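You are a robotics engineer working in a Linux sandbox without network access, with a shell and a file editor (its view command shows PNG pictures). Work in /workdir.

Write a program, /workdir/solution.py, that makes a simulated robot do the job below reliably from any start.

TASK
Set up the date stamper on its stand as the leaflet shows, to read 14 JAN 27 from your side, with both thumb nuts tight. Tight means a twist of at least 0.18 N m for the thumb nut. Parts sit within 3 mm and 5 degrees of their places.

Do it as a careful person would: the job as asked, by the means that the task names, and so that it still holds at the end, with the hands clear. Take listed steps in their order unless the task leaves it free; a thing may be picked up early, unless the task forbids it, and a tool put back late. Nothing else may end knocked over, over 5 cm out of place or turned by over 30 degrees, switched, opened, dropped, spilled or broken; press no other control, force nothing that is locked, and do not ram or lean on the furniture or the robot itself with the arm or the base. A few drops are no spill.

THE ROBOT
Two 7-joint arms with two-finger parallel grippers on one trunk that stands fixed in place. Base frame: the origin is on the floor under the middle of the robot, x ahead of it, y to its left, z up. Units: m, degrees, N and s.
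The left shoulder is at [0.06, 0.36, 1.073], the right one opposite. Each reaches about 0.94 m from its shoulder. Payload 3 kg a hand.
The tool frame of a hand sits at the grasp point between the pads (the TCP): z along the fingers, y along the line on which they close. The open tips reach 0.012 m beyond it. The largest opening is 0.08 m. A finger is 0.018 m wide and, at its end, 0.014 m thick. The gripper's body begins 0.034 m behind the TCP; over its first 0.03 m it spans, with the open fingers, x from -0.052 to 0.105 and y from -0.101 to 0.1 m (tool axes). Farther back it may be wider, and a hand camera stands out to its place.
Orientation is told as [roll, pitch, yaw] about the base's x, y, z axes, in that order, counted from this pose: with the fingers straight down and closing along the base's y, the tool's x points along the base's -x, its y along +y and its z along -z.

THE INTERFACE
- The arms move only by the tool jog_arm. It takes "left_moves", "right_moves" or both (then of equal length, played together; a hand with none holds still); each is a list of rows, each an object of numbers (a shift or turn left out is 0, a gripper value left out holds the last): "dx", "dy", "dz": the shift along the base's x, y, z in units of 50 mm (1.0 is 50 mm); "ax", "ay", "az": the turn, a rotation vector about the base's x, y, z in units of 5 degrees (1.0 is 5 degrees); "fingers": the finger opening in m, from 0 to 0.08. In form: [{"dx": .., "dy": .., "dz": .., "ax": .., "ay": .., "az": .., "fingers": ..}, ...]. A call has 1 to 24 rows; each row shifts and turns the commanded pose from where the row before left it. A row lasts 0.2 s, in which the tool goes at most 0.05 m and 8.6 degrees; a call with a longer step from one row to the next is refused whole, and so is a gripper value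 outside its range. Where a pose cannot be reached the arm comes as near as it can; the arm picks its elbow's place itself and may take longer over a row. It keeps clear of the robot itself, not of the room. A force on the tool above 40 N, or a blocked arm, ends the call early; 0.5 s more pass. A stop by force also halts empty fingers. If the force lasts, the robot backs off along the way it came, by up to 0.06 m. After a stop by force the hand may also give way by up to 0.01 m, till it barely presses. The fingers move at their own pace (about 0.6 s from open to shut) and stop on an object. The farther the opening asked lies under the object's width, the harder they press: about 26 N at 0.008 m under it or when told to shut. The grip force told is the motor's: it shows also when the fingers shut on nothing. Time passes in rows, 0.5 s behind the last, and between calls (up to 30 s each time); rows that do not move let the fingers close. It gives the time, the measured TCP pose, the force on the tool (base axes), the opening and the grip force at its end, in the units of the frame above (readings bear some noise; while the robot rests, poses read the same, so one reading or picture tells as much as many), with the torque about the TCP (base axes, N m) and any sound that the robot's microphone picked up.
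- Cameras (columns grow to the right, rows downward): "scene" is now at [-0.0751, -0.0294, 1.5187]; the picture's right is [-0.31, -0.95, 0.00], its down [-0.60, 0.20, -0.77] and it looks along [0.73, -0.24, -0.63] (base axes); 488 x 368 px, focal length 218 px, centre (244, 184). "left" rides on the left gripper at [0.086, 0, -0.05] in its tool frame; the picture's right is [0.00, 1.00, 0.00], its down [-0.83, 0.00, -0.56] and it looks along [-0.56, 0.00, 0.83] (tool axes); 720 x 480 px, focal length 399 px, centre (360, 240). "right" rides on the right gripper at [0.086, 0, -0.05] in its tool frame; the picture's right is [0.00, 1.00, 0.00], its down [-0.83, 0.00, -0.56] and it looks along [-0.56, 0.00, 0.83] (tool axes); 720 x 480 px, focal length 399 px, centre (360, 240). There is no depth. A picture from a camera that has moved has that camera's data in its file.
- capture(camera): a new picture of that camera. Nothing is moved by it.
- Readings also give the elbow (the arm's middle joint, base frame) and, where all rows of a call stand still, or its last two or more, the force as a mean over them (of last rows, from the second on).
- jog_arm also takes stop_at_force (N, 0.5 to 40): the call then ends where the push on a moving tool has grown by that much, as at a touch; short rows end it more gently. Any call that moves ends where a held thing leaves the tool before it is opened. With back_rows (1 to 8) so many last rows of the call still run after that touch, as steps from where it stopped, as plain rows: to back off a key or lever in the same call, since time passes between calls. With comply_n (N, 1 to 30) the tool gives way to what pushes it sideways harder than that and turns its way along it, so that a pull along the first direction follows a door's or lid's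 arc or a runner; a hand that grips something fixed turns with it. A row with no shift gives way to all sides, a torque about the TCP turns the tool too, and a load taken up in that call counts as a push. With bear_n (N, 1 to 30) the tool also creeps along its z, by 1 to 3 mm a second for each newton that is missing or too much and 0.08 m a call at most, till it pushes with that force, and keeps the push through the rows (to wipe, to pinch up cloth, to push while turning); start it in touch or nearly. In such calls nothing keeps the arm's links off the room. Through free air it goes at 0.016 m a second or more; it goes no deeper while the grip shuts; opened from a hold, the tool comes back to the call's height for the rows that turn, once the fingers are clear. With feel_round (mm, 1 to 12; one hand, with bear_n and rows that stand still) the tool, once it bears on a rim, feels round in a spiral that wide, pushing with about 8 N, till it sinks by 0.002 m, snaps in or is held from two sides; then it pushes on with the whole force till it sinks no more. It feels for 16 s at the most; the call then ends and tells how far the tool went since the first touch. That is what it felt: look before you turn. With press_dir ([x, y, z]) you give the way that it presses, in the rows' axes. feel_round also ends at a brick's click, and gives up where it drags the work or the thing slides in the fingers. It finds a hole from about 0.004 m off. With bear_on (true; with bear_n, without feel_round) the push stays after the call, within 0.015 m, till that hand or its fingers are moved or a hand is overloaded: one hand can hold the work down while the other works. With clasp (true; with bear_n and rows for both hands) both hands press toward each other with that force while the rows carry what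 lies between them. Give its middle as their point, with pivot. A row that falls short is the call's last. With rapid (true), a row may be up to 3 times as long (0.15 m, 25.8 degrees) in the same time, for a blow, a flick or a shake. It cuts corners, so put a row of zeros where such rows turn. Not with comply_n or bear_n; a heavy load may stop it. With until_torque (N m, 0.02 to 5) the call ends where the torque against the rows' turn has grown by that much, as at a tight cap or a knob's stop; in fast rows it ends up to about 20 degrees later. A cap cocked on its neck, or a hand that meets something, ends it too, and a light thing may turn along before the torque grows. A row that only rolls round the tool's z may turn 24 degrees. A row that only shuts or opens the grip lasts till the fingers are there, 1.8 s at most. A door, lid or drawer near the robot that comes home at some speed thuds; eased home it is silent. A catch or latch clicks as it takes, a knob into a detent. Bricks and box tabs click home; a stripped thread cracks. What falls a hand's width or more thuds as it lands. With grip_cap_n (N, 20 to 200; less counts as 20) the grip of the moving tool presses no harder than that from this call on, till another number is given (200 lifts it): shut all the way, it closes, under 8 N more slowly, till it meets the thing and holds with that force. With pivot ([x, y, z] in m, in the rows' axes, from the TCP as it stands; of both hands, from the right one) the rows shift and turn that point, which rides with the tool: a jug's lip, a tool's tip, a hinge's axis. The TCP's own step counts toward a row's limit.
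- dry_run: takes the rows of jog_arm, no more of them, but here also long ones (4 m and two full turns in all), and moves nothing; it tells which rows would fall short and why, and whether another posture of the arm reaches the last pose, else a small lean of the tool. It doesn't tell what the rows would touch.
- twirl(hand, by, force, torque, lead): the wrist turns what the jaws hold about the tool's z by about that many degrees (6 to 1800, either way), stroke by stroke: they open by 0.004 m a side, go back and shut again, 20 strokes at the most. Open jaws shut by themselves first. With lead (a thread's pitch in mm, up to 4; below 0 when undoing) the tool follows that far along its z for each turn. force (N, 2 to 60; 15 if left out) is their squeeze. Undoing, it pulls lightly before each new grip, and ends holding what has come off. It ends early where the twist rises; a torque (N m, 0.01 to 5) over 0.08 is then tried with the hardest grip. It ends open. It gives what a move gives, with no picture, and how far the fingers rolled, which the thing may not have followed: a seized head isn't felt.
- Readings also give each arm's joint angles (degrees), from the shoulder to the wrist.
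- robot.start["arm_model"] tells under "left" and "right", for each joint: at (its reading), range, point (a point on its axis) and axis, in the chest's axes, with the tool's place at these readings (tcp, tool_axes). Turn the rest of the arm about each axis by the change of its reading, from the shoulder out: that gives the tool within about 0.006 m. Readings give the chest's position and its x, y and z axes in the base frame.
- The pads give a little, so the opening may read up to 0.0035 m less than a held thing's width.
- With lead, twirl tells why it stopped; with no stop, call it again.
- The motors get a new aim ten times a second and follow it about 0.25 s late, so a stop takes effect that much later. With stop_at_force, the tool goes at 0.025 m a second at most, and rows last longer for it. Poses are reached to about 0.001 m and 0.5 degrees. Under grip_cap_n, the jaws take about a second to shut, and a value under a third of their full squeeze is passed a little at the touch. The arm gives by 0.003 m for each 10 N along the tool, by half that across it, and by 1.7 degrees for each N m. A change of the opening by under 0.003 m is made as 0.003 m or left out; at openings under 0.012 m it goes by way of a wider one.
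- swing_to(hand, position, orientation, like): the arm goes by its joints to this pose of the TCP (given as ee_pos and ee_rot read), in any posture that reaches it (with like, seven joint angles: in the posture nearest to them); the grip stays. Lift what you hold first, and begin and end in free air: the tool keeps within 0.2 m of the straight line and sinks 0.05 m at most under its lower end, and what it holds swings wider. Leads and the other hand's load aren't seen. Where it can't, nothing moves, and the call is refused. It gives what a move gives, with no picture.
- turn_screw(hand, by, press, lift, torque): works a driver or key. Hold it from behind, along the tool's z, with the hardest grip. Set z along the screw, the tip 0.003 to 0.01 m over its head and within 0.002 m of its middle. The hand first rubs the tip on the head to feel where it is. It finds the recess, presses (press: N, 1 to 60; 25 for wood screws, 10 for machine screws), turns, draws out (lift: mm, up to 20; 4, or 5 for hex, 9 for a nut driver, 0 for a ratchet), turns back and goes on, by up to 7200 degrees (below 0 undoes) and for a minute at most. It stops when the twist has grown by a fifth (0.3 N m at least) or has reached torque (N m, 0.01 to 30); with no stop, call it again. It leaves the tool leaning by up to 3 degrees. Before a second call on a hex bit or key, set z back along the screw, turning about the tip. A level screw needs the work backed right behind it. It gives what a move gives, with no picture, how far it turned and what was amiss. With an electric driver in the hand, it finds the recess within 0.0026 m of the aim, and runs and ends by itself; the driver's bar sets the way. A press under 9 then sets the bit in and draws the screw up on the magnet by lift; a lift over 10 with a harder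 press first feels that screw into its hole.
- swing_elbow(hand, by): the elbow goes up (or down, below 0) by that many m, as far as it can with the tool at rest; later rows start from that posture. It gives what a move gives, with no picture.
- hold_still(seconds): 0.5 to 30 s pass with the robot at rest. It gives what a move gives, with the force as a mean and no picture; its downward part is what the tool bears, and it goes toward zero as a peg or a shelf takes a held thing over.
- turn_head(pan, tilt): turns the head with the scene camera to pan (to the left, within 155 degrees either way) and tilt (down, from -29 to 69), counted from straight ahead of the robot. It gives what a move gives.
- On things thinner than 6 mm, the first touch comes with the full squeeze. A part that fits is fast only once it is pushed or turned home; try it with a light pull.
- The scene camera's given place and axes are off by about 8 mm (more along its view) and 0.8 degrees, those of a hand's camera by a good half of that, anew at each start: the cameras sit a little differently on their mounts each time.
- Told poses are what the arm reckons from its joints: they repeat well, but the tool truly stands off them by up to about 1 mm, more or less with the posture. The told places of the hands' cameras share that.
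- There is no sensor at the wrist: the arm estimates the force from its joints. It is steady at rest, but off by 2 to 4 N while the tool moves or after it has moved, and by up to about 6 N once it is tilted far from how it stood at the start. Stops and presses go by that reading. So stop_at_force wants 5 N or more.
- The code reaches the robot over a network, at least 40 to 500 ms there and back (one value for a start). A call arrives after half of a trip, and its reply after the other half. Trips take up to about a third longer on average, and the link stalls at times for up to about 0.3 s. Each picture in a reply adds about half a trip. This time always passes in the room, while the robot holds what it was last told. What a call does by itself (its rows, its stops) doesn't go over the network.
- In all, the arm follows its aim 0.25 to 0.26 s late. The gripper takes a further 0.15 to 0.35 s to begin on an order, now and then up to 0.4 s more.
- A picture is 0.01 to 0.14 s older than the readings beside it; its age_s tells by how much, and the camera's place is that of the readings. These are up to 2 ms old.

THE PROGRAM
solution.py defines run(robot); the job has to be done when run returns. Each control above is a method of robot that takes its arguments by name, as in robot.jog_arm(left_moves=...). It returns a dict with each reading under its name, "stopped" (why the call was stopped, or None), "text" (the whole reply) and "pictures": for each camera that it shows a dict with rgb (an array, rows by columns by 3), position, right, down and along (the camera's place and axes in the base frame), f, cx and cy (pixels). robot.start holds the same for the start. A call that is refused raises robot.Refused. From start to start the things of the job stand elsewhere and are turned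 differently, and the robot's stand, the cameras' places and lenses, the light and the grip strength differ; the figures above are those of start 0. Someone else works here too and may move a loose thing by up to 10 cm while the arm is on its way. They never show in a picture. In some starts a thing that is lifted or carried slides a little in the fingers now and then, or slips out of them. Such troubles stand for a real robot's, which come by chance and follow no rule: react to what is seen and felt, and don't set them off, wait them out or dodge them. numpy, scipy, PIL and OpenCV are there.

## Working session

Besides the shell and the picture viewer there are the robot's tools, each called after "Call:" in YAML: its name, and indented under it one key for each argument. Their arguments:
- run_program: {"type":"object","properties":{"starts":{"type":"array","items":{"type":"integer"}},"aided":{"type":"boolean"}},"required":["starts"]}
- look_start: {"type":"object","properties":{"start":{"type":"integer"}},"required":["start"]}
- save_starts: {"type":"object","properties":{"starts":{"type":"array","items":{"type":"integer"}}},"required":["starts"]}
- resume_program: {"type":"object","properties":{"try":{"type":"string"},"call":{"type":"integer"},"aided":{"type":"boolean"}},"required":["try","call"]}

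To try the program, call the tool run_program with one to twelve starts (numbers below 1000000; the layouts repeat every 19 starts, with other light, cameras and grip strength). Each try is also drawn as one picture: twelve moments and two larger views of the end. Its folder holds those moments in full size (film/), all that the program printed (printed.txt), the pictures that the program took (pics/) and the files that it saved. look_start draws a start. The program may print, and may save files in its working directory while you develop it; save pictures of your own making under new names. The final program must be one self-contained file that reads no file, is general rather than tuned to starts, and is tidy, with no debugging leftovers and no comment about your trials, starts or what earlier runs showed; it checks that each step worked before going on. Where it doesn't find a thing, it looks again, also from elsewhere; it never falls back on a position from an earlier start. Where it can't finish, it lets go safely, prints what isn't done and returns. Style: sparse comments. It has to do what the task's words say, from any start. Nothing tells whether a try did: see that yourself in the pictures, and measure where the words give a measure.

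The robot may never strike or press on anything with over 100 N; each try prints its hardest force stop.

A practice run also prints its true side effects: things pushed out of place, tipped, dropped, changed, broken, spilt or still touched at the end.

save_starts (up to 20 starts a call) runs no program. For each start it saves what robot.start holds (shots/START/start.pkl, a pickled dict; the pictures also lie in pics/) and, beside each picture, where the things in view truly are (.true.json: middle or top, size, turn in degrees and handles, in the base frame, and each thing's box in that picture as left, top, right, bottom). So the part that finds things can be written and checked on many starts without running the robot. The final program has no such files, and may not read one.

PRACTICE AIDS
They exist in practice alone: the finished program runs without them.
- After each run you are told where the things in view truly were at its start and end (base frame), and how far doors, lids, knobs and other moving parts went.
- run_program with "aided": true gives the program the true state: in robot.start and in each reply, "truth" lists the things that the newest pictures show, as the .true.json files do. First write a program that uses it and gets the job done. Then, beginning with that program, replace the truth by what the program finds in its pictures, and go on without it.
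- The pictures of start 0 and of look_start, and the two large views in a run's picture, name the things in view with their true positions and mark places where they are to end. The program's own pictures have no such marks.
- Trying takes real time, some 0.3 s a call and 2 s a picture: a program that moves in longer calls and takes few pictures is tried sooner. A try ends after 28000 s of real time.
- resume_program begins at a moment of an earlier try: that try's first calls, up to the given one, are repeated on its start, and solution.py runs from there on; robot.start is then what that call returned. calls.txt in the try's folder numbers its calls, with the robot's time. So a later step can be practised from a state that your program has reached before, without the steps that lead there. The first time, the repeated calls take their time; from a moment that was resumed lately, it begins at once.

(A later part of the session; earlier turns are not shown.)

```bash
cd /workdir/work; cat src/f_plan.py src/g_hand.py
```

```text
# ---------------------------------------------------------------- planning grasps

FINGER = Shape(plain=[(-9.5, 9.5, 0, 15, -6, 12), (-10, 10, 3, 21, -14, -6), (-11, 11, 6, 29, -34, -14)]).surface(6 * MM)
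PALM = Shape(plain=[(-24, 24, -103, 103, -46, -34), (-33, 33, -103, 103, -80, -46), (-54, -33, -16, 16, -82, -42),
                    (66, 111, -21, 21, -77, -38)]).surface(7 * MM)
PALM = PALM[(PALM[:, 2] > -0.076) & ((abs(PALM[:, 1]) < 0.102) | (PALM[:, 2] > -0.05))]
BALL = unit(np.array([p for p in itertools.product((-1, 0, 1), repeat=3) if p[2] < 0], float))
ANGLES, STEPS = np.arange(0, 360, 5), np.arange(-6, 7)
LEAST_GAP = 5 * MM


class Arm:
    """What an arm can reach, and how far its hand stays from things."""

    def __init__(self, side):
        self.side, self.sign = side, 1 if side == 'left' else -1
        self.shoulder = np.array([0.06, 0.36 * self.sign, 1.073])
        self.shunned = []

    def wrist(self, tools):
        z = tools[..., :3, 2]
        behind = tools[..., :3, 3] - 0.207 * z
        inward = self.shoulder - behind
        return behind + 0.088 * unit(inward - (inward * z).sum(-1, keepdims=True) * z)

    def twist(self, tools):
        """About how far the last joint stands from the middle of its range."""
        inward = self.wrist(tools) - tools[..., :3, 3]
        return wrap(heading([(inward * tools[..., :3, k]).sum(-1) for k in (0, 1)]) + 45 * self.sign)

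    def angles(self, tool):
        """The tool's lean from straight down as a rotation vector, and its yaw within the range of the last joint."""
        lean = unit(np.cross(-UP, tool[:3, 2])) * (180 - tilt_of(tool))
        rough = heading(tool[:3, 3] - self.shoulder) - 45 * self.sign + self.twist(tool)
        yaw = heading(Rotation.from_rotvec(-lean, degrees=True).apply(tool[:3, 1])) - 90
        return np.r_[lean, rough + wrap(yaw - rough)]

    def strain(self, tools):
        """0 where a pose is easily reached, growing toward the arm's limits and endless beyond."""
        stretch, off = np.linalg.norm(self.wrist(tools) - self.shoulder, axis=-1), abs(self.twist(tools))
        strain = np.maximum(stretch - 0.695, 0) / 0.006 + np.maximum(off - 135, 0) / 8
        strain[(stretch > 0.717) | (off > 157)] = np.inf
        for T, cost in self.shunned:
            strain[(abs(tools[:, :3, :3] - T[:3, :3]).max((1, 2)) < 0.13) & (abs(tools[:, :3, 3] - T[:3, 3]).max(1) < 0.03)] += cost
        return strain

    def gaps(self, tools, opening, reliefs, load=np.zeros((0, 3))):
        """For each relief and pose of the tool, by how much the hand and its load pass over."""
        finger = FINGER + (0, opening / 2, 0)
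        points = np.r_[PALM, finger, finger * (1, -1, 1), load].astype(np.float32)
        gaps = []
        for some in np.array_split(tools.astype(np.float32), len(tools) // 300 + 1):
            placed = points @ some[:, :3, :3].transpose(0, 2, 1) + some[:, None, :3, 3]
            placed = np.concatenate([placed, self.wrist(some)[:, None] + 0.07 * BALL], 1, dtype=np.float32)
            cells = Relief.cells(placed)
            gaps.append([(placed[..., 2] - relief.z[cells]).min(-1) for relief in reliefs])
        return np.concatenate(gaps, 1)

    def path(self, start, end, step=0.045, turn_step=8.0):
        """Poses from start (left out) to end, turning the way that the wrist allows."""
        a, b = [np.r_[T[:3, 3], self.angles(T)] for T in (start, end)]
        count = max(np.linalg.norm((b - a)[:3]) / step, 1.15 * np.linalg.norm((b - a)[3:]) / turn_step, 1)
        poses = []
        for x in np.linspace(a, b, int(np.ceil(count)) + 1)[1:]:
            T = pose(x[:3], yaw=x[6]) @ TOOL_DOWN
            T[:3, :3] = Rotation.from_rotvec(x[3:6], degrees=True).as_matrix() @ T[:3, :3]
            poses.append(T)
        return poses

    def free_arc(self, point, opening, relief):
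        """The upright tool at that point, turned so that it can roll far clockwise, and by how many degrees."""
        tools = np.array([pose(point, yaw=-yaw) @ TOOL_DOWN for yaw in ANGLES])
        free = np.isfinite(self.strain(tools)) & (abs(self.twist(tools)) < 145) & (self.gaps(tools, opening, [relief])[0] > 4.5 * MM)
        runs = [np.argmin(np.roll(free, -k)) for k in range(len(free))]
        arc = min(5 * (max(runs) - 1), 180)
        return tools[(np.argmax(runs) + (max(runs) - 1 - arc // 5) // 2) % len(tools)], arc


class Grasps:
    """Poses of the tool in a thing's frame: all round each axis on which the fingers may close.

    An axis is (the pads' middle in mm, roll, yaw, width in mm, cost of assembling with it held from straight above)."""

    def __init__(self, setback, axes):
        rows = [(pose(np.multiply(middle, MM), roll=roll, yaw=yaw) @ TOOL_DOWN @ pose(yaw=flip) @ pose(pitch=angle)
                 @ pose((0, 0, -setback * MM)), width * MM, np.inf if angle else cost)
                for middle, roll, yaw, width, cost in axes for flip in (0, 180) for angle in ANGLES]
        self.poses, self.widths, self.final = map(np.array, zip(*rows))

    def costs(self, arm, places, reliefs):
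        """The cost of each grasp on the thing at each of the places."""
        tools = np.array(places)[:, None] @ self.poses
        costs = np.full(tools.shape[:2], np.inf)
        usable = (tools[..., 2, 2] < -0.4) & (abs(tools[..., 2, 1]) < 0.2)
        if usable.any():
            costs[usable] = arm.strain(tools[usable]) + np.degrees(np.arccos(np.clip(-tools[usable][:, 2, 2], -1, 1))) / 15
        for width in np.unique(self.widths):
            chosen = np.isfinite(costs) & (self.widths == width)
            if chosen.any():
                tight, wide = arm.gaps(tools[chosen], width + 2 * LEAST_GAP, reliefs)
                costs[chosen] += np.where(tight > 1.2 * MM, 2 * (wide < 0) + np.clip(1 - tight / 0.005, 0, 1), np.inf)
        return costs

    def turned(self, steps):
        """For each grasp, the one that lies so many steps farther round its axis."""
        return np.roll(np.arange(len(self.poses)).reshape(-1, len(ANGLES)), -steps, 1).ravel()


def block_grasps(length):
    return Grasps(7.4, [((0, 0, 24.6), 0, 0, 20.7, 0), ((0, 0, 24.6), 0, 90, length, np.inf),
                        ((0, 0, 18), 0, 0, 20.7, np.inf), ((0, 0, 15.5), 90, 0, 31, np.inf)])


GRASPS = {
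    FRAME: Grasps(8, [((x, 0, 7), 0, 0, 40, abs(x) / 10) for x in (0, -15, 15, -30, 30)]),
    DAY: block_grasps(21.6), MONTH: block_grasps(30.7), YEAR: block_grasps(21.6),
    HANDLE: Grasps(5, [((0, 0, 40), 0, yaw, 31.6, abs(yaw - 90) / 45) for yaw in range(0, 180, 10)]),
    NUT: Grasps(9.1, [((0, 0, 8.4), 0, yaw, 26, 0) for yaw in range(0, 180, 15)] + [((0, 0, 6.2), 90, 0, 12.4, np.inf)])}


Move = collections.namedtuple('Move', 'cost arm grasp width place tool final')


def resting_places(scene, name, arms, rests, relief):
    shape, places = KINDS[name].shape, []
    spots = scene.free_spots(name, scene.bodies[name].middle, [arm.shoulder for arm in arms])
    for spot, (rest, period), half in itertools.product(spots, rests, (0, 180)):
        if period == 360 or not half:
            rest = rest @ pose(yaw=half)
            rest = shifted(rest, (*-apply(rest, shape.middle)[:2], 0))
            places += [pose((*spot, scene.table), yaw=yaw) @ rest for yaw in range(0, 360, 30)]
    skins = [apply(T, shape.skin) for T in places]
    return [T for T, skin in zip(places, skins) if relief.gap(skin) > -MM and skin[:, 0].min() > scene.front]


def plan_move(scene, name, goals, main, helper, direct=True):
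    """The next move that brings a part to one of its goals, by way of other places on the table where it must."""
    body = scene.bodies[name]
    grasps = GRASPS[body.kind]
    reliefs = scene.relief(2 * MM, name), scene.relief(8 * MM, name, cautious=True)
    here = {arm: grasps.costs(arm, [body.T], reliefs)[0] for arm in (main, helper)}
    there = grasps.costs(main, goals, reliefs) + grasps.final
    total = here[main] + there
    if direct and np.isfinite(total).any():
        k, g = np.unravel_index(total.argmin(), total.shape)
        return Move(total.min(), main, grasps.poses[g], grasps.widths[g], goals[k], goals[k] @ grasps.poses[g], True)
    turned = np.array([grasps.turned(steps) for steps in STEPS])
    for rests in body.kind.rests[:1], body.kind.rests:
        moves = []
        for arm in main, helper:
            places = resting_places(scene, name, {main, arm}, rests, reliefs[1]) if np.isfinite(here[arm]).any() else []
            if not places:
                continue
            taking = grasps.costs(main, places, reliefs)
            # A thing that is let go off its rest settles by itself: onto its side from far, onto its foot from near.
            limits = [6 if 45 < tilt_of(T) < 135 and body.kind.ink is not None else 2 for T in places]
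            settling = np.where(abs(STEPS[:, None]) <= limits, 2 * abs(STEPS[:, None]), np.inf)
            onward = there.min(0)
            for giver in main, main, arm:
                leaving = taking if giver is main else grasps.costs(giver, places, reliefs) + 3
                via = leaving[:, turned].swapaxes(0, 1) + (settling + (taking + onward).min(1) + 10)[..., None]
                onward = np.minimum(onward, via.min((0, 1)))
            total = via + here[arm]
            steps, k, g = np.unravel_index(total.argmin(), total.shape)
            tool = places[k] @ grasps.poses[turned[steps, g]]
            moves.append(Move(total.min(), arm, grasps.poses[g], grasps.widths[g], places[k], tool, False))
        if any(np.isfinite(move.cost) for move in moves):
            return min(moves, key=lambda move: move.cost)
    return None


# ---------------------------------------------------------------- moving and looking

STILL = {'dx': 0.0}


class Surprise(Exception):
    """Things are not as they were believed to be."""


class Hand(Arm):
    """An arm at work. `tool` is its measured pose, `aim` the commanded one."""

    def __init__(self, robot, side):
        super().__init__(side)
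        self.robot = robot
        self.mount, self.white, self.calibrated = CAMERA_MOUNT.copy(), np.ones(3, np.float32), False
        self.home = pose((0.45, 0.45 * self.sign, 1.06)) @ TOOL_DOWN
        self.note(robot.start)
        self.aim = self.tool

    def note(self, reply):
        self.tool = pose(reply[self.side + '_ee_pos'], *reply[self.side + '_ee_rot']) @ TOOL_DOWN
        self.opening = reply[self.side + '_grip_width']
        self.torque = reply[self.side + '_wrist_torque'][2]
        self.stopped = reply.get('stopped')
        self.reply, self.force = reply, np.array(reply[self.side + '_force'])  #dbg

    def rows(self, poses):
        steps = [np.r_[(b - a)[:3, 3] / 0.05, Rotation.from_matrix(b[:3, :3] @ a[:3, :3].T).as_rotvec(degrees=True) / 5]
                 for a, b in zip([self.aim, *poses], poses)]
        return [dict(zip(('dx', 'dy', 'dz', 'ax', 'ay', 'az'), map(float, step))) for step in steps]

    def jog(self, rows, **options):
        """Plays the rows, and tells whether they ran to their end."""
        for k in range(0, len(rows), 24):
            self.note(self.robot.jog_arm(**{self.side + '_moves': rows[k:k + 24]}, **options))
            if self.stopped:
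                if 'as much as was asked' not in self.stopped: log('  STOPPED:', self.stopped, self.tool[:3, 3] / MM, self.force)  #dbg
                self.aim = self.tool
                return False
        for row in rows:
            self.aim = shifted(self.aim, [0.05 * row.get(key, 0) for key in ('dx', 'dy', 'dz')])
            spin = Rotation.from_rotvec([5 * row.get(key, 0) for key in ('ax', 'ay', 'az')], degrees=True)
            self.aim[:3, :3] = spin.as_matrix() @ self.aim[:3, :3]
        return True

    def play(self, rows):
        if not self.jog(rows):
            raise Surprise(f'the arm was stopped ({self.stopped})')

    def move(self, target, opening=None, step=0.045):
        """Goes through free air and comes to rest."""
        for _ in range(2):
            rows = self.rows(self.path(self.aim, target, step)) + [STILL] * 2
            if opening is not None:
                rows[0]['fingers'] = float(opening)
            self.play(rows)
            miss = (self.tool - target)[:3, 3]
            if np.linalg.norm(miss) < 1.5 * MM and angle_between(target, self.tool) < 1:
                self.aim = shifted(target, 0.3 * miss)
                return
            log('  short by', miss / MM, angle_between(target, self.tool), self.reply[self.side + '_joint angles'], self.reply['text'][-200:] if np.linalg.norm(miss) > 4 * MM else '')  #dbg
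            self.aim = self.tool
        if np.linalg.norm(miss) > 3 * MM or angle_between(target, self.tool) > 2:
            self.shunned.append((target, np.inf))
            raise Surprise('the arm fell short')

    def feel(self, target):
        """Goes on slowly, and stops where it is held up twice running."""
        for _ in range(2):
            if self.jog(self.rows(self.path(self.aim, target, 4 * MM)) + [STILL] * 2, stop_at_force=7):
                break
            if np.linalg.norm((target - self.tool)[:3, 3]) < 5 * MM:
                break
        return np.linalg.norm((target - self.tool)[:3, 3])

    def grip(self, opening):
        """Takes any push off the tool, then moves the fingers."""
        relax = self.rows(self.path(self.aim, self.tool)) if np.linalg.norm((self.aim - self.tool)[:3, 3]) > MM else []
        self.jog(relax + [{'fingers': float(opening)}, STILL, STILL])

    def torques(self, angle, steps, pace):
        """Rolls in steps, and reads the twist after each."""
        read = []
        for _ in range(steps):
            self.play(roll(angle / steps, pace))
            read.append(self.torque)
        return read

    def reaches(self, poses):
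        way = [T for a, b in zip([self.aim, *poses], poses) for T in self.path(a, b, 0.25, 50)]
        text = self.robot.dry_run(**{self.side + '_moves': self.rows(way)[:24]})['text']
        if 'fall short' in text: log('  dry run', text[:300])  #dbg
        return 'fall short' not in text

    def look(self):
        picture = self.robot.capture(camera=self.side)['pictures'][self.side]
        keep(picture, self)  #dbg
        return View(picture, self.tool, self.opening, self.mount, self.white)


def sink(depth):
    return [{'dz': -float(depth) / 0.05}, STILL]


def roll(angle, step=22.5):
    """Rows that turn the upright tool clockwise."""
    count = int(np.ceil(abs(angle) / step))
    return [{'az': -float(angle) / count / 5}] * count
```

```bash
cd /workdir/work; cat src/h_job.py; cat dbg.py lib.py build.py t1.py
```

```text
# ---------------------------------------------------------------- the job

# Places of the tool (x, y, z, pitch, yaw) from which the table is looked over.
SURVEY = [(0.6, -0.58, 0.96, 12, 0), (0.6, -0.33, 0.96, 12, 0), (0.6, -0.08, 0.96, 12, 0), (0.7, -0.2, 0.96, 0, 80),
          (0.74, -0.08, 0.98, 0, 0), (0.74, -0.33, 0.98, 0, 0), (0.74, -0.58, 0.98, 0, 0), (0.7, -0.38, 0.96, 0, -80)]
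SECOND_SURVEY = [(0.66, -0.68, 0.94, 0, 0), (0.66, -0.46, 0.94, 0, 0), (0.66, -0.24, 0.94, 0, 0), (0.66, 0.0, 0.94, 0, 0),
                 (0.68, -0.05, 0.96, 0, 100), (0.72, -0.25, 0.96, 0, 180), (0.72, -0.5, 0.96, 0, 180), (0.68, -0.55, 0.96, 0, -70)]
LEFT_SURVEY = [(0.58, 0.12, 0.97, 6, -60), (0.6, 0.04, 0.96, 12, 0), (0.64, 0.0, 0.96, 0, -40), (0.6, -0.06, 0.96, 0, -80),
               (0.56, -0.1, 0.96, 6, -10)]
NUT_GRIP, NUT_OPENING, PITCH = 17.5 * MM, 38 * MM, 1.0 * MM
TIGHT = 0.18
ROUNDS = 14


class Job:
    def __init__(self, robot):
        self.scene = Scene()
        self.right, self.left = Hand(robot, 'right'), Hand(robot, 'left')
        self.hand, self.held, self.load = self.right, None, None
        self.tight = set()

    # ------------------------------------------------------------ seeing

    def views_from(self, places):
        views = []
        for x, y, z, pitch, yaw in places:
            self.travel(pose((x, y, z), pitch=pitch, yaw=yaw) @ TOOL_DOWN, None if self.held else 0.08)
            views.append(self.hand.look())
            views[-1].held = [(KINDS[self.held].shape, self.load)] if self.held else []
        return views

    def seat_camera(self, views):
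        pads = pad_edges(views)
        seat = seat_camera(pads)
        self.hand.mount[:], self.hand.white[:] = nudged(CAMERA_MOUNT, seat), table_colour(views, self.scene.table)
        self.hand.calibrated = True
        log(self.hand.side, 'camera', seat, self.hand.white)  #dbg
        return pads, seat

    def first_survey(self):
        """Calibrates the right camera on its fingers and on the larger things, and finds everything."""
        scene, views = self.scene, self.views_from(SURVEY)
        pads, seat = self.seat_camera(views)
        sweep = Sweep(views, *WORKPLACE)
        for name in 'stand', 'board', 'frame', 'handle':
            scene.search(name, sweep, plainly=True)
        self.hand.mount[:] = calibrate(scene, views, pads, seat)
        scene.bodies.clear()
        scene.find_front(Sweep(views, *WORKPLACE))
        scene.take_stock(views)
        self.hand.mount[:] = calibrate(scene, views, pads, seat)

    def look_round(self):
        """Brings the picture of the table up to date, with the hands empty."""
        self.withdraw()
        if self.hand is self.left and self.held:
            self.set_down()
        self.use(self.right)
        if self.right.calibrated:
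            self.scene.take_stock(self.views_from(SURVEY), self.held)
        else:
            self.first_survey()
        if self.held:
            self.set_down()
        if self.missing():
            self.scene.take_stock(self.views_from(SECOND_SURVEY))
        dump(self.scene)  #dbg
        if self.missing():
            raise Surprise('not found: ' + ', '.join(self.missing()))

    def missing(self):
        return [name for name in ('stand', 'leaflet', *SEATS) if name not in self.scene.bodies]

    def look(self):
        """A picture, from which the pose of the held part in the fingers is corrected."""
        view = self.hand.look()
        if self.held:
            body, others = Body(KINDS[self.held], view.tool @ self.load), self.scene.solids(self.held)
            seen = fitted(body, [view], others, (0.02, 0.3, 0.5, 0.2, 0.3, 0.3), 1.0, view.tool)
            slid = fitted(body, [view], others, (0.02, 0.3, 4, 0.2, 3, 0.3), 4.0, view.tool)
            log('    held', seen.score, (inverse(view.tool) @ seen.T - self.load)[:3, 3] / MM, angle_between(seen.T, body.T), slid.score, (inverse(view.tool) @ slid.T - self.load)[:3, 3] / MM, angle_between(slid.T, body.T))  #dbg
            seen = slid if slid.score > seen.score + 0.1 else seen
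            if seen.score < LIKELY:
                raise Surprise(f'the {self.held} has slipped in the fingers')
            self.load = inverse(view.tool) @ seen.T
            view.held = [(body.kind.shape, self.load)]
        return view

    def sight(self, name, slack=3.0, askew=False):
        """Corrects a thing's pose from close by, and makes sure that it has stayed about where it was."""
        before = self.scene.bodies[name]
        if not self.scene.confirm(name, [self.look()], slack, askew=askew):
            self.scene.doubted.append(before.middle)
            raise Surprise(f'the {name} is not where it was')
        now = self.scene.bodies[name]
        if np.linalg.norm(now.middle - before.middle) > 8 * MM or name not in NUTS and angle_between(now.T, before.T) > 15:
            raise Surprise(f'the {name} has moved')

    # ------------------------------------------------------------ moving

    def load_points(self):
        return apply(self.load, KINDS[self.held].shape.skin) if self.held else np.zeros((0, 3))

    def travel(self, target, opening=None):
        """Goes up, across and down, no higher than the things on the way ask."""
        hand = self.hand
        relief = self.scene.relief(8 * MM, cautious=True)
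        if np.linalg.norm((target - hand.aim)[:2, 3]) > 20 * MM:
            relief.z = np.maximum(relief.z, self.scene.table + (28 if self.held else 48) * MM)
        way = np.array([hand.aim, *hand.path(hand.aim, target, 6 * MM, 3)])
        gaps = hand.gaps(way, max(hand.opening, opening or 0), [relief], self.load_points())[0]
        if gaps.min() > 8 * MM:
            return hand.move(target, opening)
        cruise = (way[:, 2, 3] - gaps).max() + 12 * MM
        if cruise > hand.aim[2, 3]:
            hand.move(shifted(hand.aim, UP * (cruise - hand.aim[2, 3])), step=0.03)
        hand.move(shifted(target, UP * max(0, cruise - target[2, 3])), opening)
        if cruise > target[2, 3]:
            hand.move(target, step=0.02)

    def still_holding(self):
        if self.held:
            self.hand.jog([STILL] * 6)
            self.held = self.held if self.hand.opening > 4 * MM else None
        return self.held is not None

    def withdraw(self):
        """Lets go of what is not carried, and rises clear of the table."""
        hand = self.hand
        if not self.still_holding() and 4 * MM < hand.opening < 0.07:
            hand.grip(hand.opening + LEAST_GAP)
        hand.move(shifted(hand.tool, UP * max(0.88 - hand.tool[2, 3], 0)), step=0.02)

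    def use(self, hand):
        """Parks the other arm, and has this one's camera ready."""
        if hand is not self.hand:
            self.travel(self.hand.home)
            self.hand = hand
        if hand is self.left and not hand.calibrated:
            self.seat_camera(self.views_from(LEFT_SURVEY))

    def above(self, tool, name):
        """The tool raised till its fingers are well over the thing."""
        top = apply(self.scene.bodies[name].T, KINDS[name].shape.skin)[:, 2].max()
        return shifted(tool, UP * max(top + 28 * MM - tool[2, 3], 20 * MM))

    # ------------------------------------------------------------ handling

    def pick(self, name, move):
        hand, scene = self.hand, self.scene

        def tool():
            return scene.bodies[name].T @ move.grasp

        relief = scene.relief(4 * MM, name)
        opening = next((w for w in move.width + np.array([26, 20, 14]) * MM
                        if hand.gaps(tool()[None], w, [relief])[0, 0] > MM), move.width + 2 * LEAST_GAP)
        hand.shunned.append((tool(), 4))
        self.travel(self.above(tool(), name), opening)
        self.sight(name)
        hand.move(self.above(tool(), name))
        if hand.feel(tool()) > 2 * MM:
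            raise Surprise(f'the hand met something on its way down to the {name}')
        self.sight(name)
        hand.move(tool())
        hand.grip(0)
        log('  grip', hand.opening / MM, hand.reply[hand.side + '_finger_force'], hand.force)  #dbg
        body = fitted(scene.bodies[name], [hand.look()], scene.solids(name), slack=2)
        log('  in hand', body.score, (move.grasp @ inverse(hand.tool) @ body.T)[:3, 3] / MM, angle_between(body.T @ move.grasp, hand.tool))  #dbg
        if abs(hand.opening - move.width) > 4.5 * MM or body.score < LIKELY:
            raise Surprise(f'the fingers missed the {name}')
        del scene.bodies[name], hand.shunned[-1]
        self.held, self.load, grasp = name, inverse(hand.tool) @ body.T, hand.aim
        try:
            hand.move(shifted(grasp, 15 * MM * UP), step=8 * MM)
            self.look()
        except Surprise:
            if self.still_holding():
                hand.feel(grasp)
            self.held, scene.bodies[name] = None, body
            raise

    def let_go(self, name, place):
        """Opens and rises, and sees whether the part has come to rest at that place."""
        hand = self.hand
        hand.grip(hand.opening + 2 * LEAST_GAP)
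        self.held, self.scene.bodies[name] = None, Body(KINDS[name], place)
        hand.move(self.above(hand.aim, name), step=12 * MM)
        self.sight(name, askew=True)

    def put_down(self, tool, place, leeway=14 * MM):
        hand, shape = self.hand, KINDS[self.held].shape
        self.travel(shifted(tool, (leeway + 4 * MM) * UP))
        lowest = apply(tool, np.r_[self.load_points(), FINGER * (1, 0, 1)])[:, 2].min()
        if hand.feel(shifted(tool, (self.scene.table - lowest - 3 * MM) * UP)) > leeway:
            raise Surprise(f'something is in the way of the {self.held}')
        log('  down', (hand.tool - tool)[:3, 3] / MM, hand.force)  #dbg
        self.let_go(self.held, shifted(place, (apply(hand.tool @ self.load, shape.middle) - apply(place, shape.middle)) * (1, 1, 0)))

    def set_down(self):
        """Puts the held part on a free spot of the table, tilted as it is."""
        hand, scene, load = self.hand, self.scene, self.load_points()
        tools = []
        for spot in scene.free_spots(self.held, hand.tool[:3, 3], [hand.shoulder]):
            for yaw in range(0, 360, 15):
                points = apply(pose(yaw=yaw) @ hand.aim, load)
                tools.append(shifted(pose(yaw=yaw) @ hand.aim, np.r_[spot - points[:, :2].mean(0), scene.table - points[:, 2].min()]))
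        tools = np.reshape(tools, (-1, 4, 4))
        gaps = hand.gaps(tools, hand.opening + 2 * LEAST_GAP, [scene.relief(m * MM, cautious=True) for m in (3, 12, 25)], load)
        costs = np.where(gaps[0] > -3 * MM, hand.strain(tools) + (gaps < -3 * MM).sum(0) + abs(hand.twist(tools)) / 200, np.inf)
        if not np.isfinite(costs).any():
            raise Surprise(f'there is no room to put the {self.held} down')
        self.put_down(tools[costs.argmin()], tools[costs.argmin()] @ self.load, leeway=0.07)

    def insert(self, goal):
        """Brings the held part home, trying a little aside where it catches."""
        hand, scene, name = self.hand, self.scene, self.held
        base, entry = SEATS[name].base, SEATS[name].entry * MM
        depth, arc = 0, 0
        if name in NUTS:
            depth = THREAD_START
            start, arc = hand.free_arc(goal[:3, 3] + (depth + NUT_GRIP) * UP, NUT_OPENING, scene.relief(8 * MM, cautious=True))
            goal = pose(goal[:3, 3], yaw=heading((start @ self.load)[:, 0]))
        seat = inverse(scene.bodies[base].T) @ goal

        def tool(height, aside=(0, 0)):
            return shifted(scene.bodies[base].T @ seat, (*np.multiply(aside, MM), height)) @ inverse(self.load)

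        self.travel(tool(entry + 15 * MM))
        self.sight(base)
        for aside in (0, 0), (0, 0), (0.7, 0), (-0.7, 0), (0, 0.7), (0, -0.7):
            hand.move(tool(entry + 3 * MM, aside), step=8 * MM)
            self.sight(base, slack=1.5)
            hand.move(tool(entry + 1.5 * MM, aside), step=8 * MM)
            hand.feel(tool(depth - 3.5 * MM, aside))
            log('  sunk', (hand.tool - tool(depth))[:3, 3] / MM, hand.force)  #dbg
            home = hand.tool[2, 3] - tool(depth)[2, 3] < 2 * MM
            if name in NUTS:
                self.start_thread(home, arc)
            if home or name in NUTS:
                break
        else:
            raise Surprise(f'the {name} does not go home')
        self.let_go(name, shifted(scene.bodies[base].T @ seat, (depth - PITCH * arc / 360) * UP))
        if not scene.sits(name):
            raise Surprise(f'the {name} does not sit right')

    def start_thread(self, centred, arc):
        """A nut that has touched its stud is never lifted again: the stamper might come with it."""
        hand, self.held = self.hand, None
        if not centred:
            hand.jog([STILL] * 3, bear_n=10, feel_round=4)
            log('  felt round', hand.reply['text'][:600], (hand.tool - hand.aim)[:3, 3] / MM)  #dbg
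            hand.aim = hand.tool
        hand.grip(0)
        hand.play(sink(3 * MM) + roll(arc, 12) + [STILL])

    def plan(self, name, goals, direct=True):
        """The next move for a part, of those that the robot confirms to be in reach."""
        for _ in range(8):
            move = plan_move(self.scene, name, goals, self.right, self.left, direct)
            if move is None:
                return None
            tool = self.scene.bodies[name].T @ move.grasp
            over, beyond = shifted(tool, 0.06 * UP), shifted(move.tool, 0.04 * UP)
            if not move.arm.reaches([over, tool]):
                move.arm.shunned.append((tool, np.inf))
            elif not move.arm.reaches([over, beyond, move.tool]):
                move.arm.shunned.append((move.tool, np.inf))
            else:
                return move
        return None

    def carry(self, name, move):
        log(name.upper(), move.cost, move.arm.side, 'lean', 180 - tilt_of(self.scene.bodies[name].T @ move.grasp), 180 - tilt_of(move.tool), 'seat' if move.final else move.place[:3, 3])  #dbg
        self.use(move.arm)
        self.pick(name, move)
        if move.final:
            self.insert(move.place)
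        else:
            self.put_down(move.tool, move.place)

    def prepare(self):
        """Moves those parts to a roomier place that the growing stamper would hem in."""
        for name in SEATS:
            future = copy.copy(self.scene)
            future.bodies = dict(self.scene.bodies)
            for earlier in itertools.takewhile(lambda part: part != name, SEATS):
                if not future.sits(earlier):
                    future.bodies[earlier] = Body(KINDS[earlier], future.goals(earlier)[0])
            if not self.scene.sits(name) and plan_move(future, name, future.goals(name), self.right, self.left) is None:
                move = self.plan(name, future.goals(name), direct=False)
                if move:
                    self.carry(name, move)

    def fit(self, name):
        for _ in range(6):
            if self.scene.sits(name):
                return
            move = self.plan(name, self.scene.goals(name))
            if move is None:
                raise Surprise(f'there is no way to take the {name} to its place')
            self.carry(name, move)
        raise Surprise(f'the {name} is not in its place')

    # ------------------------------------------------------------ the nuts

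    def straddle(self, name, descent=0.0):
        """Sets the open fingers round a nut on its stud; tells how far they can roll from there."""
        hand, scene = self.hand, self.scene
        point = scene.bodies[name].T[:3, 3] + NUT_GRIP * UP
        start, arc = hand.free_arc(point - descent * UP, NUT_OPENING, scene.relief(8 * MM, name, cautious=True))
        if arc < 30:
            raise Surprise(f'there is no room to turn the {name}')
        start = shifted(start, descent * UP)
        if np.linalg.norm((start - hand.aim)[:3, 3]) > 5 * MM or angle_between(start, hand.aim) > 5:
            self.travel(shifted(start, 22 * MM * UP), NUT_OPENING)
            self.sight('frame')
        if hand.feel(pose(scene.bodies[name].T[:3, 3] - point + NUT_GRIP * UP) @ start) > 2 * MM:
            raise Surprise(f'the hand met something on its way down to the {name}')
        return arc

    def gauge(self, name, arc):
        """Finds a nut on its stud from both ends of a roll; tells its height over its seat."""
        hand, scene = self.hand, self.scene
        views = [hand.look()]
        hand.play(roll(min(arc, 90)) + [STILL] * 2)
        views.append(hand.look())
        hand.play(roll(-min(arc, 90)))
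        nut = max((fitted(Body(NUT, shifted(scene.bodies[name].T, z * MM * UP)), views, scene.solids(name),
                          (1.5, 1.5, 2, 0.02, 0.02, 0.02), 1.5) for z in (0, 2, -2, 4)), key=lambda body: body.score)
        if nut.score < LIKELY or not scene.confirm('frame', views, 1.5):
            raise Surprise(f'the {name} is not on its stud')
        scene.bodies[name] = nut
        log('  gauge', nut.score, nut.T[:3, 3] / MM, 'over seat', (nut.T - scene.goals(name)[0])[2, 3] / MM, 'arc', arc)  #dbg
        return (nut.T - scene.goals(name)[0])[2, 3]

    def run_down(self, name):
        """Turns a nut down till it all but meets the plate; any farther would tip the handle while the other is off."""
        hand, scene = self.hand, self.scene
        arc = self.straddle(name)
        for _ in range(6):
            descent = min(self.gauge(name, arc) - 0.5 * MM, 4.5 * MM)
            if descent < 0.4 * MM:
                return
            arc = self.straddle(name, descent)
            strokes = int(np.ceil(descent / PITCH * 360 / arc))
            for _ in range(strokes):
                angle = descent / PITCH * 360 / strokes
                hand.play([{'fingers': 0.0}] + sink(3 * MM + descent / strokes) + roll(angle) + [STILL] + sink(-3 * MM)
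                          + [{'fingers': NUT_OPENING}] + roll(-angle))
            scene.bodies[name].T = shifted(scene.bodies[name].T, -descent * UP)
        raise Surprise(f'the {name} does not run down')

    def stroke(self, name, angle, steps):
        """One turn of a nut at full grip, bearing down so that the frame stays in its cradles.

        Tells whether the pads slipped, which lets the hand sink, and the greatest twist that was read."""
        hand = self.hand
        hand.play([{'fingers': 0.0}] + sink(6 * MM))
        if abs(hand.opening - 26 * MM) > 4.5 * MM:
            raise Surprise(f'the fingers missed the {name}')
        height = hand.tool[2, 3]
        loaded = hand.torques(angle, steps, 4)
        sunk = height - hand.tool[2, 3]
        hand.play(sink(-6 * MM) + [{'fingers': NUT_OPENING}])
        idle = np.mean(hand.torques(-angle, max(1, steps // 3), 15))
        log('  stroke', np.array(loaded) - idle, 'sunk', sunk / MM, hand.reply[hand.side + '_finger_force'])  #dbg
        return sunk > 1.8 * MM, max(loaded) - idle

    def tighten(self, name):
        self.tight.discard(name)
        self.gauge(name, self.straddle(name))
        angle, slipped = min(self.straddle(name), 45), False
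        for _ in range(24):
            measuring = slipped
            slipped, twist = self.stroke(name, angle, 12 if measuring else 1)
            if measuring and slipped and twist >= TIGHT:
                self.tight.add(name)
                return
        raise Surprise(f'the {name} does not get tight')

    # ------------------------------------------------------------ the whole

    def inspect(self, names):
        scene = self.scene
        x, y, _ = scene.bodies['stand'].middle
        views = self.views_from([(x - 0.04, y + side * 0.04, scene.table + 0.17, 0, side * 35) for side in (-1, 1)])
        for name in 'stand', 'frame', *names:
            if not scene.confirm(name, views, askew=name in SEATS) or name in SEATS and not scene.sits(name):
                raise Surprise(f'the {name} has left its place')

    def assemble(self):
        self.prepare()
        for name in SEATS:
            if name == 'handle' and not self.scene.sits(name):
                self.inspect(BLOCKS)
            self.fit(name)
            if name in NUTS:
                self.use(self.right)
                self.run_down(name)
        for name in NUTS[1], NUTS[0], NUTS[1]:
            self.tighten(name)
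        self.inspect(['handle', *NUTS])

    def leave(self):
        """Puts down what is still held, and parks the arm."""
        for step in self.withdraw, lambda: self.held and self.set_down(), self.withdraw, lambda: self.travel(self.hand.home):
            with contextlib.suppress(Surprise):
                step()


def run(robot):
    job = Job(robot)
    job.left.move(job.left.home)
    for _ in range(ROUNDS):
        try:
            job.look_round()
            job.assemble()
            break
        except (Surprise, robot.Refused) as surprise:
            print('Looking again:', surprise)
            log('SURPRISE', surprise)  #dbg
            if _ >= MAX_ROUNDS: break  #dbg
    job.leave()
    undone = [f'the {name} is not seated' for name in SEATS if not job.scene.sits(name)]
    undone += [f'the {name} is not tight' for name in NUTS if name not in job.tight]
    print('Not done: ' + '; '.join(undone) if undone else 'The stamper is set up, and both nuts are tight.')


import pickle as _pickle
np.set_printoptions(precision=2, suppress=True, linewidth=200)
_count = [0]
_file = open('log.txt', 'w')


def log(*args):
    print(*[f'{a:.2f}' if isinstance(a, (float, np.floating)) else a for a in args], flush=True, file=_file)


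def keep(picture, hand):
    _pickle.dump(dict(pic=picture, p=hand.tool[:3, 3], R=hand.tool[:3, :3], w=hand.opening, mount=hand.mount.copy(), white=hand.white.copy(),
                      side=hand.side, truth=hand.reply.get('truth'), job=state()), open('v%03d.pkl' % _count[0], 'wb'))
    _count[0] += 1


_job = []


def state():
    if not _job:
        return None
    j = _job[0]
    return dict(table=j.scene.table, front=j.scene.front, bodies={n: b.T.copy() for n, b in j.scene.bodies.items()}, held=j.held, load=j.load)


def dump(scene):
    _pickle.dump((scene.table, scene.front, {n: b.T for n, b in scene.bodies.items()}, scene.clutter), open('scene.pkl', 'wb'))
    log('table', scene.table * 1000, 'front', scene.front, *[f'{n} {b.score:.2f};' for n, b in scene.bodies.items()])


_init = Job.__init__


def _new(self, robot):
    _init(self, robot)
    _job[:] = [self]


Job.__init__ = _new
_log = log


def log(*args):
    _log(f'v{_count[0] - 1}', *args)


MAX_ROUNDS = 4
from u import *
import time
for f in sorted(glob.glob('/workdir/work/src/*.py')): exec(compile(open(f).read(),f,'exec'))
np.set_printoptions(precision=2,suppress=True,linewidth=170)
def mkview(d,mount,white=None):
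    T=np.eye(4); T[:3,:3]=d['R']; T[:3,3]=d['p']
    return View(d['pic'],T,d.get('w',0.08),mount,white)
def draw(view,sets,s=3,gain=1,flip=True,size=500):
    uv=np.vstack([e.uv for e in sets])
    lo=np.maximum(uv.min(0)-10,0).astype(int); hi=np.minimum(uv.max(0)+10,view.size).astype(int)
    s=min(s,size/(hi-lo).max())
    im=np.clip(cv2.resize(view.rgb[lo[1]:hi[1],lo[0]:hi[0]].astype(np.uint8),None,fx=s,fy=s,interpolation=cv2.INTER_CUBIC)*float(gain),0,255).astype(np.uint8)
    for e in sets:
        w=(e.weights*np.exp(-0.5*e.offsets**2)).max(1)
        for p,wi in zip(e.uv,w):
            q=((p-lo+0.5)*s-0.5)*16
            cv2.circle(im,(int(q[0]),int(q[1])),14,(0,255,0) if wi>0.25 else (255,0,255),-1,cv2.LINE_AA,4)
    return im[::-1,::-1] if flip else im
def truth_of(s):
    out=[]
    for f in glob.glob(f'/workdir/shots/{s%19}/pics/*.true.json'):
        import json
        j=json.load(open(f)); j=j['things'] if isinstance(j,dict) and 'things' in j else j
        for t in j:
            if not any(o['name']==t['name'] and o['centre']==t['centre'] for o in out): out.append(t)
    return out

def table_white(V):
    g=np.stack(np.meshgrid(np.arange(.6,.8,.01),np.arange(-.75,0.1,.01),[.73]),-1).reshape(-1,3)
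    W=np.vstack([v.sample(v.project(g[v.visible(g,v.own_bodies())])) for v in V]); b=W.mean(1,keepdims=True)+1
    return (np.median(W/b,0)*np.median(b)).astype(np.float32)
def log(*a): print(*a)
def get(run,k):
    d=load(f'/workdir/runs/{run}/v{k:03d}.pkl'); v=mkview(d,d['mount'],d['white']); j=d['job']
    sc=Scene(); sc.table=j['table']; sc.front=j['front']; sc.bodies={n:Body(KINDS[n],T) for n,T in j['bodies'].items()}
    if j['held']: v.held=[(KINDS[j['held']].shape,j['load'])]; sc.bodies.pop(j['held'],None)
    return d,v,j,sc
import glob,sys,re
s=''.join(open(f).read() for f in sorted(glob.glob('/workdir/work/src/*.py')))
if 'final' in sys.argv:
    s=''.join(l for l in s.splitlines(True) if '#dbg' not in l)
else:
    s+=open('/workdir/work/dbg.py').read()
    for extra in sys.argv[1:]: s+='\n\n'+open(extra).read()
compile(s,'solution.py','exec')
open('/workdir/solution.py','w').write(s); print(len(s.splitlines()),'lines')
from lib import *
def log(*a): pass
for run in sys.argv[1:]:
    mount=CAMERA_MOUNT.copy(); white=np.ones(3,np.float32); t=time.time()
    V=[mkview(load(f),mount,white) for f in sorted(glob.glob(f'../runs/{run}/v*.pkl'))[:8]]
    sc=Scene(); pads=pad_edges(V); x=seat_camera(pads)
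    mount[:]=nudged(CAMERA_MOUNT,x); white[:]=table_colour(V,sc.table)
    sw=Sweep(V,*WORKPLACE); out=[]
    for name in ('stand','board','frame','handle'): sc.search(name,sw,plainly=True)
    mount[:]=calibrate(sc,V,pads,x); sc.bodies={}
    sc.find_front(Sweep(V,*WORKPLACE)); sc.take_stock(V)
    mount[:]=calibrate(sc,V,pads,x); t1=time.time()
    for name in KINDS:
        b=sc.bodies.get(name)
        out.append(name+' MISSING;' if b is None else f"{name} {b.score:.2f} {b.middle[0]*1000:.0f},{b.middle[1]*1000:.0f} t{tilt_of(b.T):.0f};")
    print(run,f'{t1-t:.0f}s table {sc.table:.4f} front {sc.front:.3f}',*out)
    s=int(run.split('start')[1])%19
    pickle.dump((sc.table,sc.front,{n:b.T for n,b in sc.bodies.items()},sc.clutter),open(f'scene{s}.pkl','wb'))
```

```bash
cd /workdir/runs; for s in 8 14 15 17; do echo == $s; ls 023_start$s | head -30 | tr '\n' ' '; echo; cat 023_start$s/printed.txt | tail; cat 023_start$s/log.txt; tail -3 023_start$s/calls.txt; done
```

```text
== 8
calls.txt film film.png log.txt pics printed.txt solution.py v000.pkl v001.pkl v002.pkl v003.pkl v004.pkl v005.pkl v006.pkl v007.pkl 
v7 right camera [-2.09  4.98  2.83 -0.29 -0.39  0.14] [135.51 141.32 135.57]
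16 23.7 s capture
17 27.1 s jog_arm
18 27.2 s capture
== 14
calls.txt film film.png log.txt pics printed.txt solution.py v000.pkl v001.pkl v002.pkl v003.pkl v004.pkl v005.pkl v006.pkl v007.pkl 
v7 right camera [-6.74 -2.81  3.9  -0.04 -0.03 -0.06] [95.07 95.16 87.39]
16 25.7 s capture
17 29.4 s jog_arm
18 29.6 s capture
== 15
calls.txt film film.png log.txt pics printed.txt solution.py v000.pkl v001.pkl v002.pkl v003.pkl v004.pkl v005.pkl v006.pkl v007.pkl 
v7 right camera [ 0.23 -1.22  2.09 -0.05 -0.44  0.05] [101.27 102.1   94.57]
16 23.7 s capture
17 27.3 s jog_arm
18 27.4 s capture
== 17
calls.txt film film.png log.txt pics printed.txt solution.py v000.pkl v001.pkl v002.pkl v003.pkl v004.pkl v005.pkl v006.pkl v007.pkl 
v7 right camera [ 7.06 -1.54 -0.72  0.38  0.06 -0.04] [93.47 93.92 87.78]
16 23.5 s capture
17 27.0 s jog_arm
18 27.1 s capture
```

```bash
cd /workdir/work; cat u.py; /usr/bin/time -v python3 t1.py 023_start8 2>&1 | egrep "023|Maximum res|Elapsed"
```

```text
import cv2, pickle, numpy as np, glob, os, sys
def load(f): return pickle.load(open(f,'rb'))
def sheet(ims, cols, out, scale=1.0):
    ims=[cv2.resize(np.ascontiguousarray(i),None,fx=scale,fy=scale,interpolation=cv2.INTER_AREA if scale<1 else cv2.INTER_CUBIC) if scale!=1 else i for i in ims]
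    h=max(i.shape[0] for i in ims); w=max(i.shape[1] for i in ims)
    ims=[np.pad(i,((0,h-i.shape[0]),(0,w-i.shape[1]),(0,0))) for i in ims]
    while len(ims)%cols: ims.append(np.zeros_like(ims[0]))
    cv2.imwrite(out,np.vstack([np.hstack(ims[r:r+cols]) for r in range(0,len(ims),cols)])[:,:,::-1])
```

```bash
cd /workdir/work; cat > mem.py <<'E'
import resource,sys,runpy,time
t=time.time(); sys.argv=sys.argv[1:]
runpy.run_path(sys.argv[0],run_name='__main__')
print('maxrss MB',resource.getrusage(resource.RUSAGE_SELF).ru_maxrss/1024,'cpu',time.process_time(),'wall',time.time()-t)
E
python3 mem.py t1.py 023_start8; dmesg 2>/dev/null | tail -5; cat /sys/fs/cgroup/memory.events 2>/dev/null; cat /sys/fs/cgroup/memory.max /sys/fs/cgroup/memory.peak 2>/dev/null
```

```text
023_start8 20s table 0.7299 front 0.550 leaflet 0.69 908,-329 t61; stand 0.80 733,-363 t0; board 0.61 700,-95 t0; frame 0.63 613,-284 t0; handle 0.60 768,-630 t0; day 0.84 672,-230 t0; month 0.85 777,-78 t0; first nut 0.69 699,-510 t0; second nut 0.68 749,-542 t0; spare day 0.71 673,-150 t0; spare month 0.77 728,-95 t0; year 0.73 776,36 t0; spare year 0.75 673,-40 t0;
maxrss MB 510.09375 cpu 24.771957255 wall 20.830009937286377
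```

```bash
cd /workdir/runs; grep -v "    held\|stroke\|gauge" 023_start7/log.txt | cut -c1-220
```

```text
v7 right camera [ 3.99 -0.95  0.02 -0.03  0.19  0.05] [84.65 92.82 86.6 ]
v7 table 730.72 front 0.55 leaflet 0.69; stand 0.71; board 0.58; frame 0.73; handle 0.61; day 0.75; month 0.77; first nut 0.68; second nut 0.67; spare day 0.65; spare month 0.78; year 0.68; spare year 0.79;
v7 FRAME 0.40 right lean 0.01 0.01 seat
v7   short by [-1.41  0.46  0.89] 0.36 [-16.7, 27.7, 16.7, 127.2, -16.9, 26.8, -64.9] 
v8     confirm frame 0.74 [-0.14 -0.24  0.01] 0.07
v9     confirm frame 0.72 [-0.01  0.39  0.03] 0.04
v9   grip 39.90 28.10 [ 0.5  0.  -0.6]
v10   in hand 0.69 [ 0.11  0.13 -0.13] 0.38
v11   short by [ 1.13 -0.07 -1.49] 0.43 [12.0, 45.1, -13.3, 95.7, 15.9, 40.6, 68.1] 
v12     confirm stand 0.80 [ 0.25 -0.73  0.02] 0.08
v13     confirm stand 0.82 [-0.07  0.22  0.02] 0.06
v13   sunk [ 0.16 -0.48  0.75] [-0.9  0.5 -1.1]
v14     confirm frame 0.67 [ 0.16 -0.29  0.03] 0.22
v14 DAY 0.58 right lean 0.00 0.00 seat
v15     confirm day 0.70 [-0.07  0.2  -0.  ] 0.08
v16     confirm day 0.70 [0.08 0.34 0.  ] 0.09
v16   grip 20.20 28.20 [ 1.  -0.2  0.8]
v17   in hand 0.59 [-0.18  0.11 -0.29] 0.80
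v19     confirm frame 0.64 [-0.04 -0.05  0.02] 0.04
v20     confirm frame 0.72 [ 0.01 -0.04  0.01] 0.02
v20   sunk [ 0.6  -0.01  0.25] [-0.4  1.8  1.4]
v21     confirm day 0.70 [0.18 0.05 0.  ] 0.55
v21 MONTH 13.99 right lean 25.00 25.00 [0.68 0.05 0.73]
v22     confirm month 0.57 [ 1.82 -1.33  0.02] 179.81
v22 SURPRISE the month has moved
v30     confirm leaflet 0.70 [0.4  0.27 0.03] 0.15
v30     confirm stand 0.68 [-0.15  0.72  0.02] 0.05
v30     confirm board 0.59 [ 0.01  0.07 -0.01] 0.02
v30     confirm handle 0.61 [-0.21  0.2  -0.  ] 0.02
v30     confirm month 0.77 [-1.66  1.31 -0.01] 179.80
v30     confirm first nut 0.66 [0.09 0.11 0.  ] 6.04
v30     confirm second nut 0.67 [0.02 0.24 0.01] 1.13
v30     confirm spare day 0.73 [0.05 0.23 0.  ] 0.28
v30     confirm spare month 0.81 [0.1  0.18 0.  ] 0.69
v30     confirm year 0.75 [ 0.12 -0.11 -0.01] 0.02
v30     confirm spare year 0.81 [ 0.03  0.01 -0.  ] 0.14
v30     confirm frame 0.70 [0.26 0.62 0.04] 0.21
v30     confirm day 0.87 [-0.53 -0.   -0.  ] 0.05
v30 table 730.72 front 0.55 leaflet 0.70; stand 0.68; board 0.59; handle 0.61; month 0.77; first nut 0.66; second nut 0.67; spare day 0.73; spare month 0.81; year 0.75; spare year 0.81; frame 0.70; day 0.87;
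v30 MONTH 14.02 right lean 25.00 25.00 [0.68 0.05 0.73]
v31     confirm month 0.66 [-1.06 -0.19  0.  ] 0.09
v32     confirm month 0.65 [-0.21 -0.    0.01] 0.01
v32   grip 20.60 27.90 [-0.5  0.5 -0.3]
v33   in hand 0.57 [-0.38 -0.21  0.06] 0.32
v34   down [ 1.21  0.36 -0.33] [-0.3  0.4  4.6]
v35     confirm month 0.63 [0.18 0.04 0.  ] 0.58
v35 MONTH 0.58 right lean 0.00 0.03 seat
v36     confirm month 0.68 [0.95 0.97 0.  ] 0.27
v37     confirm month 0.65 [0.48 0.25 0.01] 0.08
v37   grip 20.40 27.60 [-0.8 -0.5  0.9]
v38   in hand 0.54 [-0.23  0.21  0.24] 0.32
v39   short by [ 0.65 -0.94 -1.01] 0.26 [18.4, 41.1, -21.1, 95.5, 19.2, 47.6, 66.4] 
v40     confirm frame 0.67 [-0.24 -0.82  0.01] 0.05
v41     confirm frame 0.67 [0.21 0.1  0.01] 0.04
v41   sunk [0.48 0.33 0.14] [-1.2  1.2  0.8]
v42     confirm month 0.74 [0.32 0.24 0.  ] 0.09
v42 YEAR 2.58 right lean 0.00 0.02 seat
v43     confirm year 0.63 [ 0.16  0.41 -0.  ] 1.16
v44     confirm year 0.56 [ 0.3  -0.43  0.  ] 0.35
v44   grip 20.20 28.10 [-0.2  0.3  0.7]
v45   in hand 0.53 [ 0.32  0.34 -0.71] 0.64
v47     confirm frame 0.70 [-1.67  8.29  0.01] 0.02
v47 SURPRISE the frame has moved
v55     confirm leaflet 0.71 [-0.32 -0.15  0.02] 0.07
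v55     confirm stand 0.66 [-0.07  0.07  0.01] 0.01
v55     confirm board 0.58 [ 0.01  0.31 -0.  ] 0.11
v55     confirm handle 0.58 [ 0.2  -0.35  0.  ] 0.15
v55     confirm first nut 0.67 [-0.19  0.16 -0.01] 7.77
v55     confirm second nut 0.68 [-0.17 -0.15 -0.01] 4.18
v55     confirm spare day 0.73 [0.07 0.17 0.  ] 0.22
v55     confirm spare month 0.80 [0.04 0.19 0.  ] 0.06
v55     confirm spare year 0.80 [ 0.08  0.14 -0.  ] 0.24
v55     confirm frame 0.59 [ 0.4  -1.62 -0.01] 0.07
v55     confirm day 0.15 [ 0.23 -0.5   0.  ] 179.58
v55     confirm month 0.00 [-0.27 -0.36  0.  ] 0.76
v55   down [ 0.74 -0.3   0.32] [-0.9  0.6  0.6]
v56     confirm year 0.66 [-0.32  0.   -0.  ] 0.44
v56 table 730.72 front 0.55 leaflet 0.71; stand 0.66; board 0.58; handle 0.58; first nut 0.67; second nut 0.68; spare day 0.73; spare month 0.80; spare year 0.80; frame 0.59; day 0.80; month 0.81; year 0.66;
v56 FRAME 0.00 right lean 0.04 0.01 seat
v57     confirm frame 0.58 [-0.31  1.08  0.01] 0.01
v58     confirm frame 0.50 [-0.13  0.14  0.03] 0.23
v58   grip 39.90 28.10 [0.1 0.4 0.8]
v59   in hand 0.42 [-0.71  0.19  0.18] 0.12
v61 SURPRISE the frame has slipped in the fingers
v69     confirm leaflet 0.70 [0.28 0.02 0.02] 0.07
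v69     confirm stand 0.62 [ 0.11  0.14 -0.01] 0.35
v69     confirm board 0.63 [0.05 0.08 0.  ] 0.10
v69     confirm handle 0.62 [ 0.52  0.19 -0.  ] 0.04
v69     confirm first nut 0.67 [-0.28  0.07 -0.  ] 1.40
v69     confirm second nut 0.68 [ 0.15 -0.01 -0.  ] 0.03
v69     confirm spare day 0.75 [ 0.13 -0.08  0.  ] 0.03
v69     confirm spare month 0.81 [ 0.11 -0.01 -0.  ] 0.10
v69     confirm spare year 0.76 [ 0.25 -0.07  0.  ] 0.28
v69     confirm day 0.00 [0. 0. 0.] 0.00
v69     confirm month 0.00 [0. 0. 0.] 0.00
v69     confirm year 0.77 [-0.14 -0.43 -0.  ] 0.48
v69   down [ 0.58 -0.91  6.35] [-0.3  0.8 -1.1]
v70     confirm frame 0.45 [ 0.75  2.29 -0.01] 0.10
v78     confirm leaflet 0.70 [ 0.92 -0.46  0.02] 0.02
v78     confirm stand 0.66 [ 0.12 -0.55  0.09] 0.30
v78     confirm board 0.51 [ 0.39 -0.49 -0.01] 0.06
v78     confirm handle 0.64 [-0.58  0.13  0.03] 0.09
v78     confirm first nut 0.66 [ 0.79 -0.32 -0.  ] 0.02
v78     confirm second nut 0.66 [ 0.18 -0.16  0.01] 1.20
v78     confirm spare day 0.73 [-0.09 -0.46 -0.  ] 0.19
v78     confirm spare month 0.79 [-0.1  -0.53  0.  ] 0.12
v78     confirm spare year 0.74 [-0.2  -0.52 -0.  ] 0.63
v78     confirm year 0.83 [0.32 0.13 0.  ] 0.64
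v78     confirm month 0.29 [-1.35 -1.64  0.  ] 1.58
v78     confirm frame 0.54 [ 1.67  2.77 -0.01] 0.05
v78 table 730.72 front 0.55 leaflet 0.70; stand 0.66; board 0.51; handle 0.64; first nut 0.66; second nut 0.66; spare day 0.73; spare month 0.79; spare year 0.74; year 0.83; frame 0.54; day 0.86;
v78 SURPRISE not found: month
v86     confirm leaflet 0.71 [-1.08  0.49  0.02] 0.09
v86     confirm stand 0.73 [-0.19  0.27  0.02] 0.03
v86     confirm board 0.60 [-0.63  0.15 -0.01] 0.05
v86     confirm handle 0.60 [-0.07  0.03 -0.  ] 0.05
v86     confirm first nut 0.69 [-0.59  0.41 -0.  ] 1.47
v86     confirm second nut 0.68 [-0.07  0.15  0.  ] 1.99
v86     confirm spare day 0.75 [-0.19  0.3  -0.01] 0.49
v86     confirm spare month 0.82 [-0.08  0.3  -0.  ] 0.19
v86     confirm spare year 0.78 [-0.22  0.52  0.  ] 0.16
v86     confirm year 0.67 [-0.37  0.33 -0.  ] 0.78
v86     confirm frame 0.63 [ 0.41  3.04 -0.01] 0.08
v86     confirm day 0.89 [-0.36  0.58 -0.01] 0.11
v86 table 730.72 front 0.55 leaflet 0.71; stand 0.73; board 0.60; handle 0.60; first nut 0.69; second nut 0.68; spare day 0.75; spare month 0.82; spare year 0.78; year 0.67; frame 0.63; day 0.89; month 0.39;
v86 FRAME 1.89 right lean 0.45 0.01 seat
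v87     confirm frame 0.71 [-0.07 -0.46 -0.01] 0.09
v88     confirm frame 0.57 [-0.07 -0.   -0.03] 0.13
v88   grip 39.90 27.60 [-1.3  1.3 -0.2]
v89   in hand 0.55 [-0.06 -0.13 -0.52] 0.59
v89   STOPPED: stopped in row 4 (right hand): the held thing left the tool; the commanded pose is now the measured one [ 620.6 -324.7  761.6] [ 0.3  1.  -0.5]
v89 SURPRISE the arm was stopped (stopped in row 4 (right hand): the held thing left the tool; the commanded pose is now the measured one)
```

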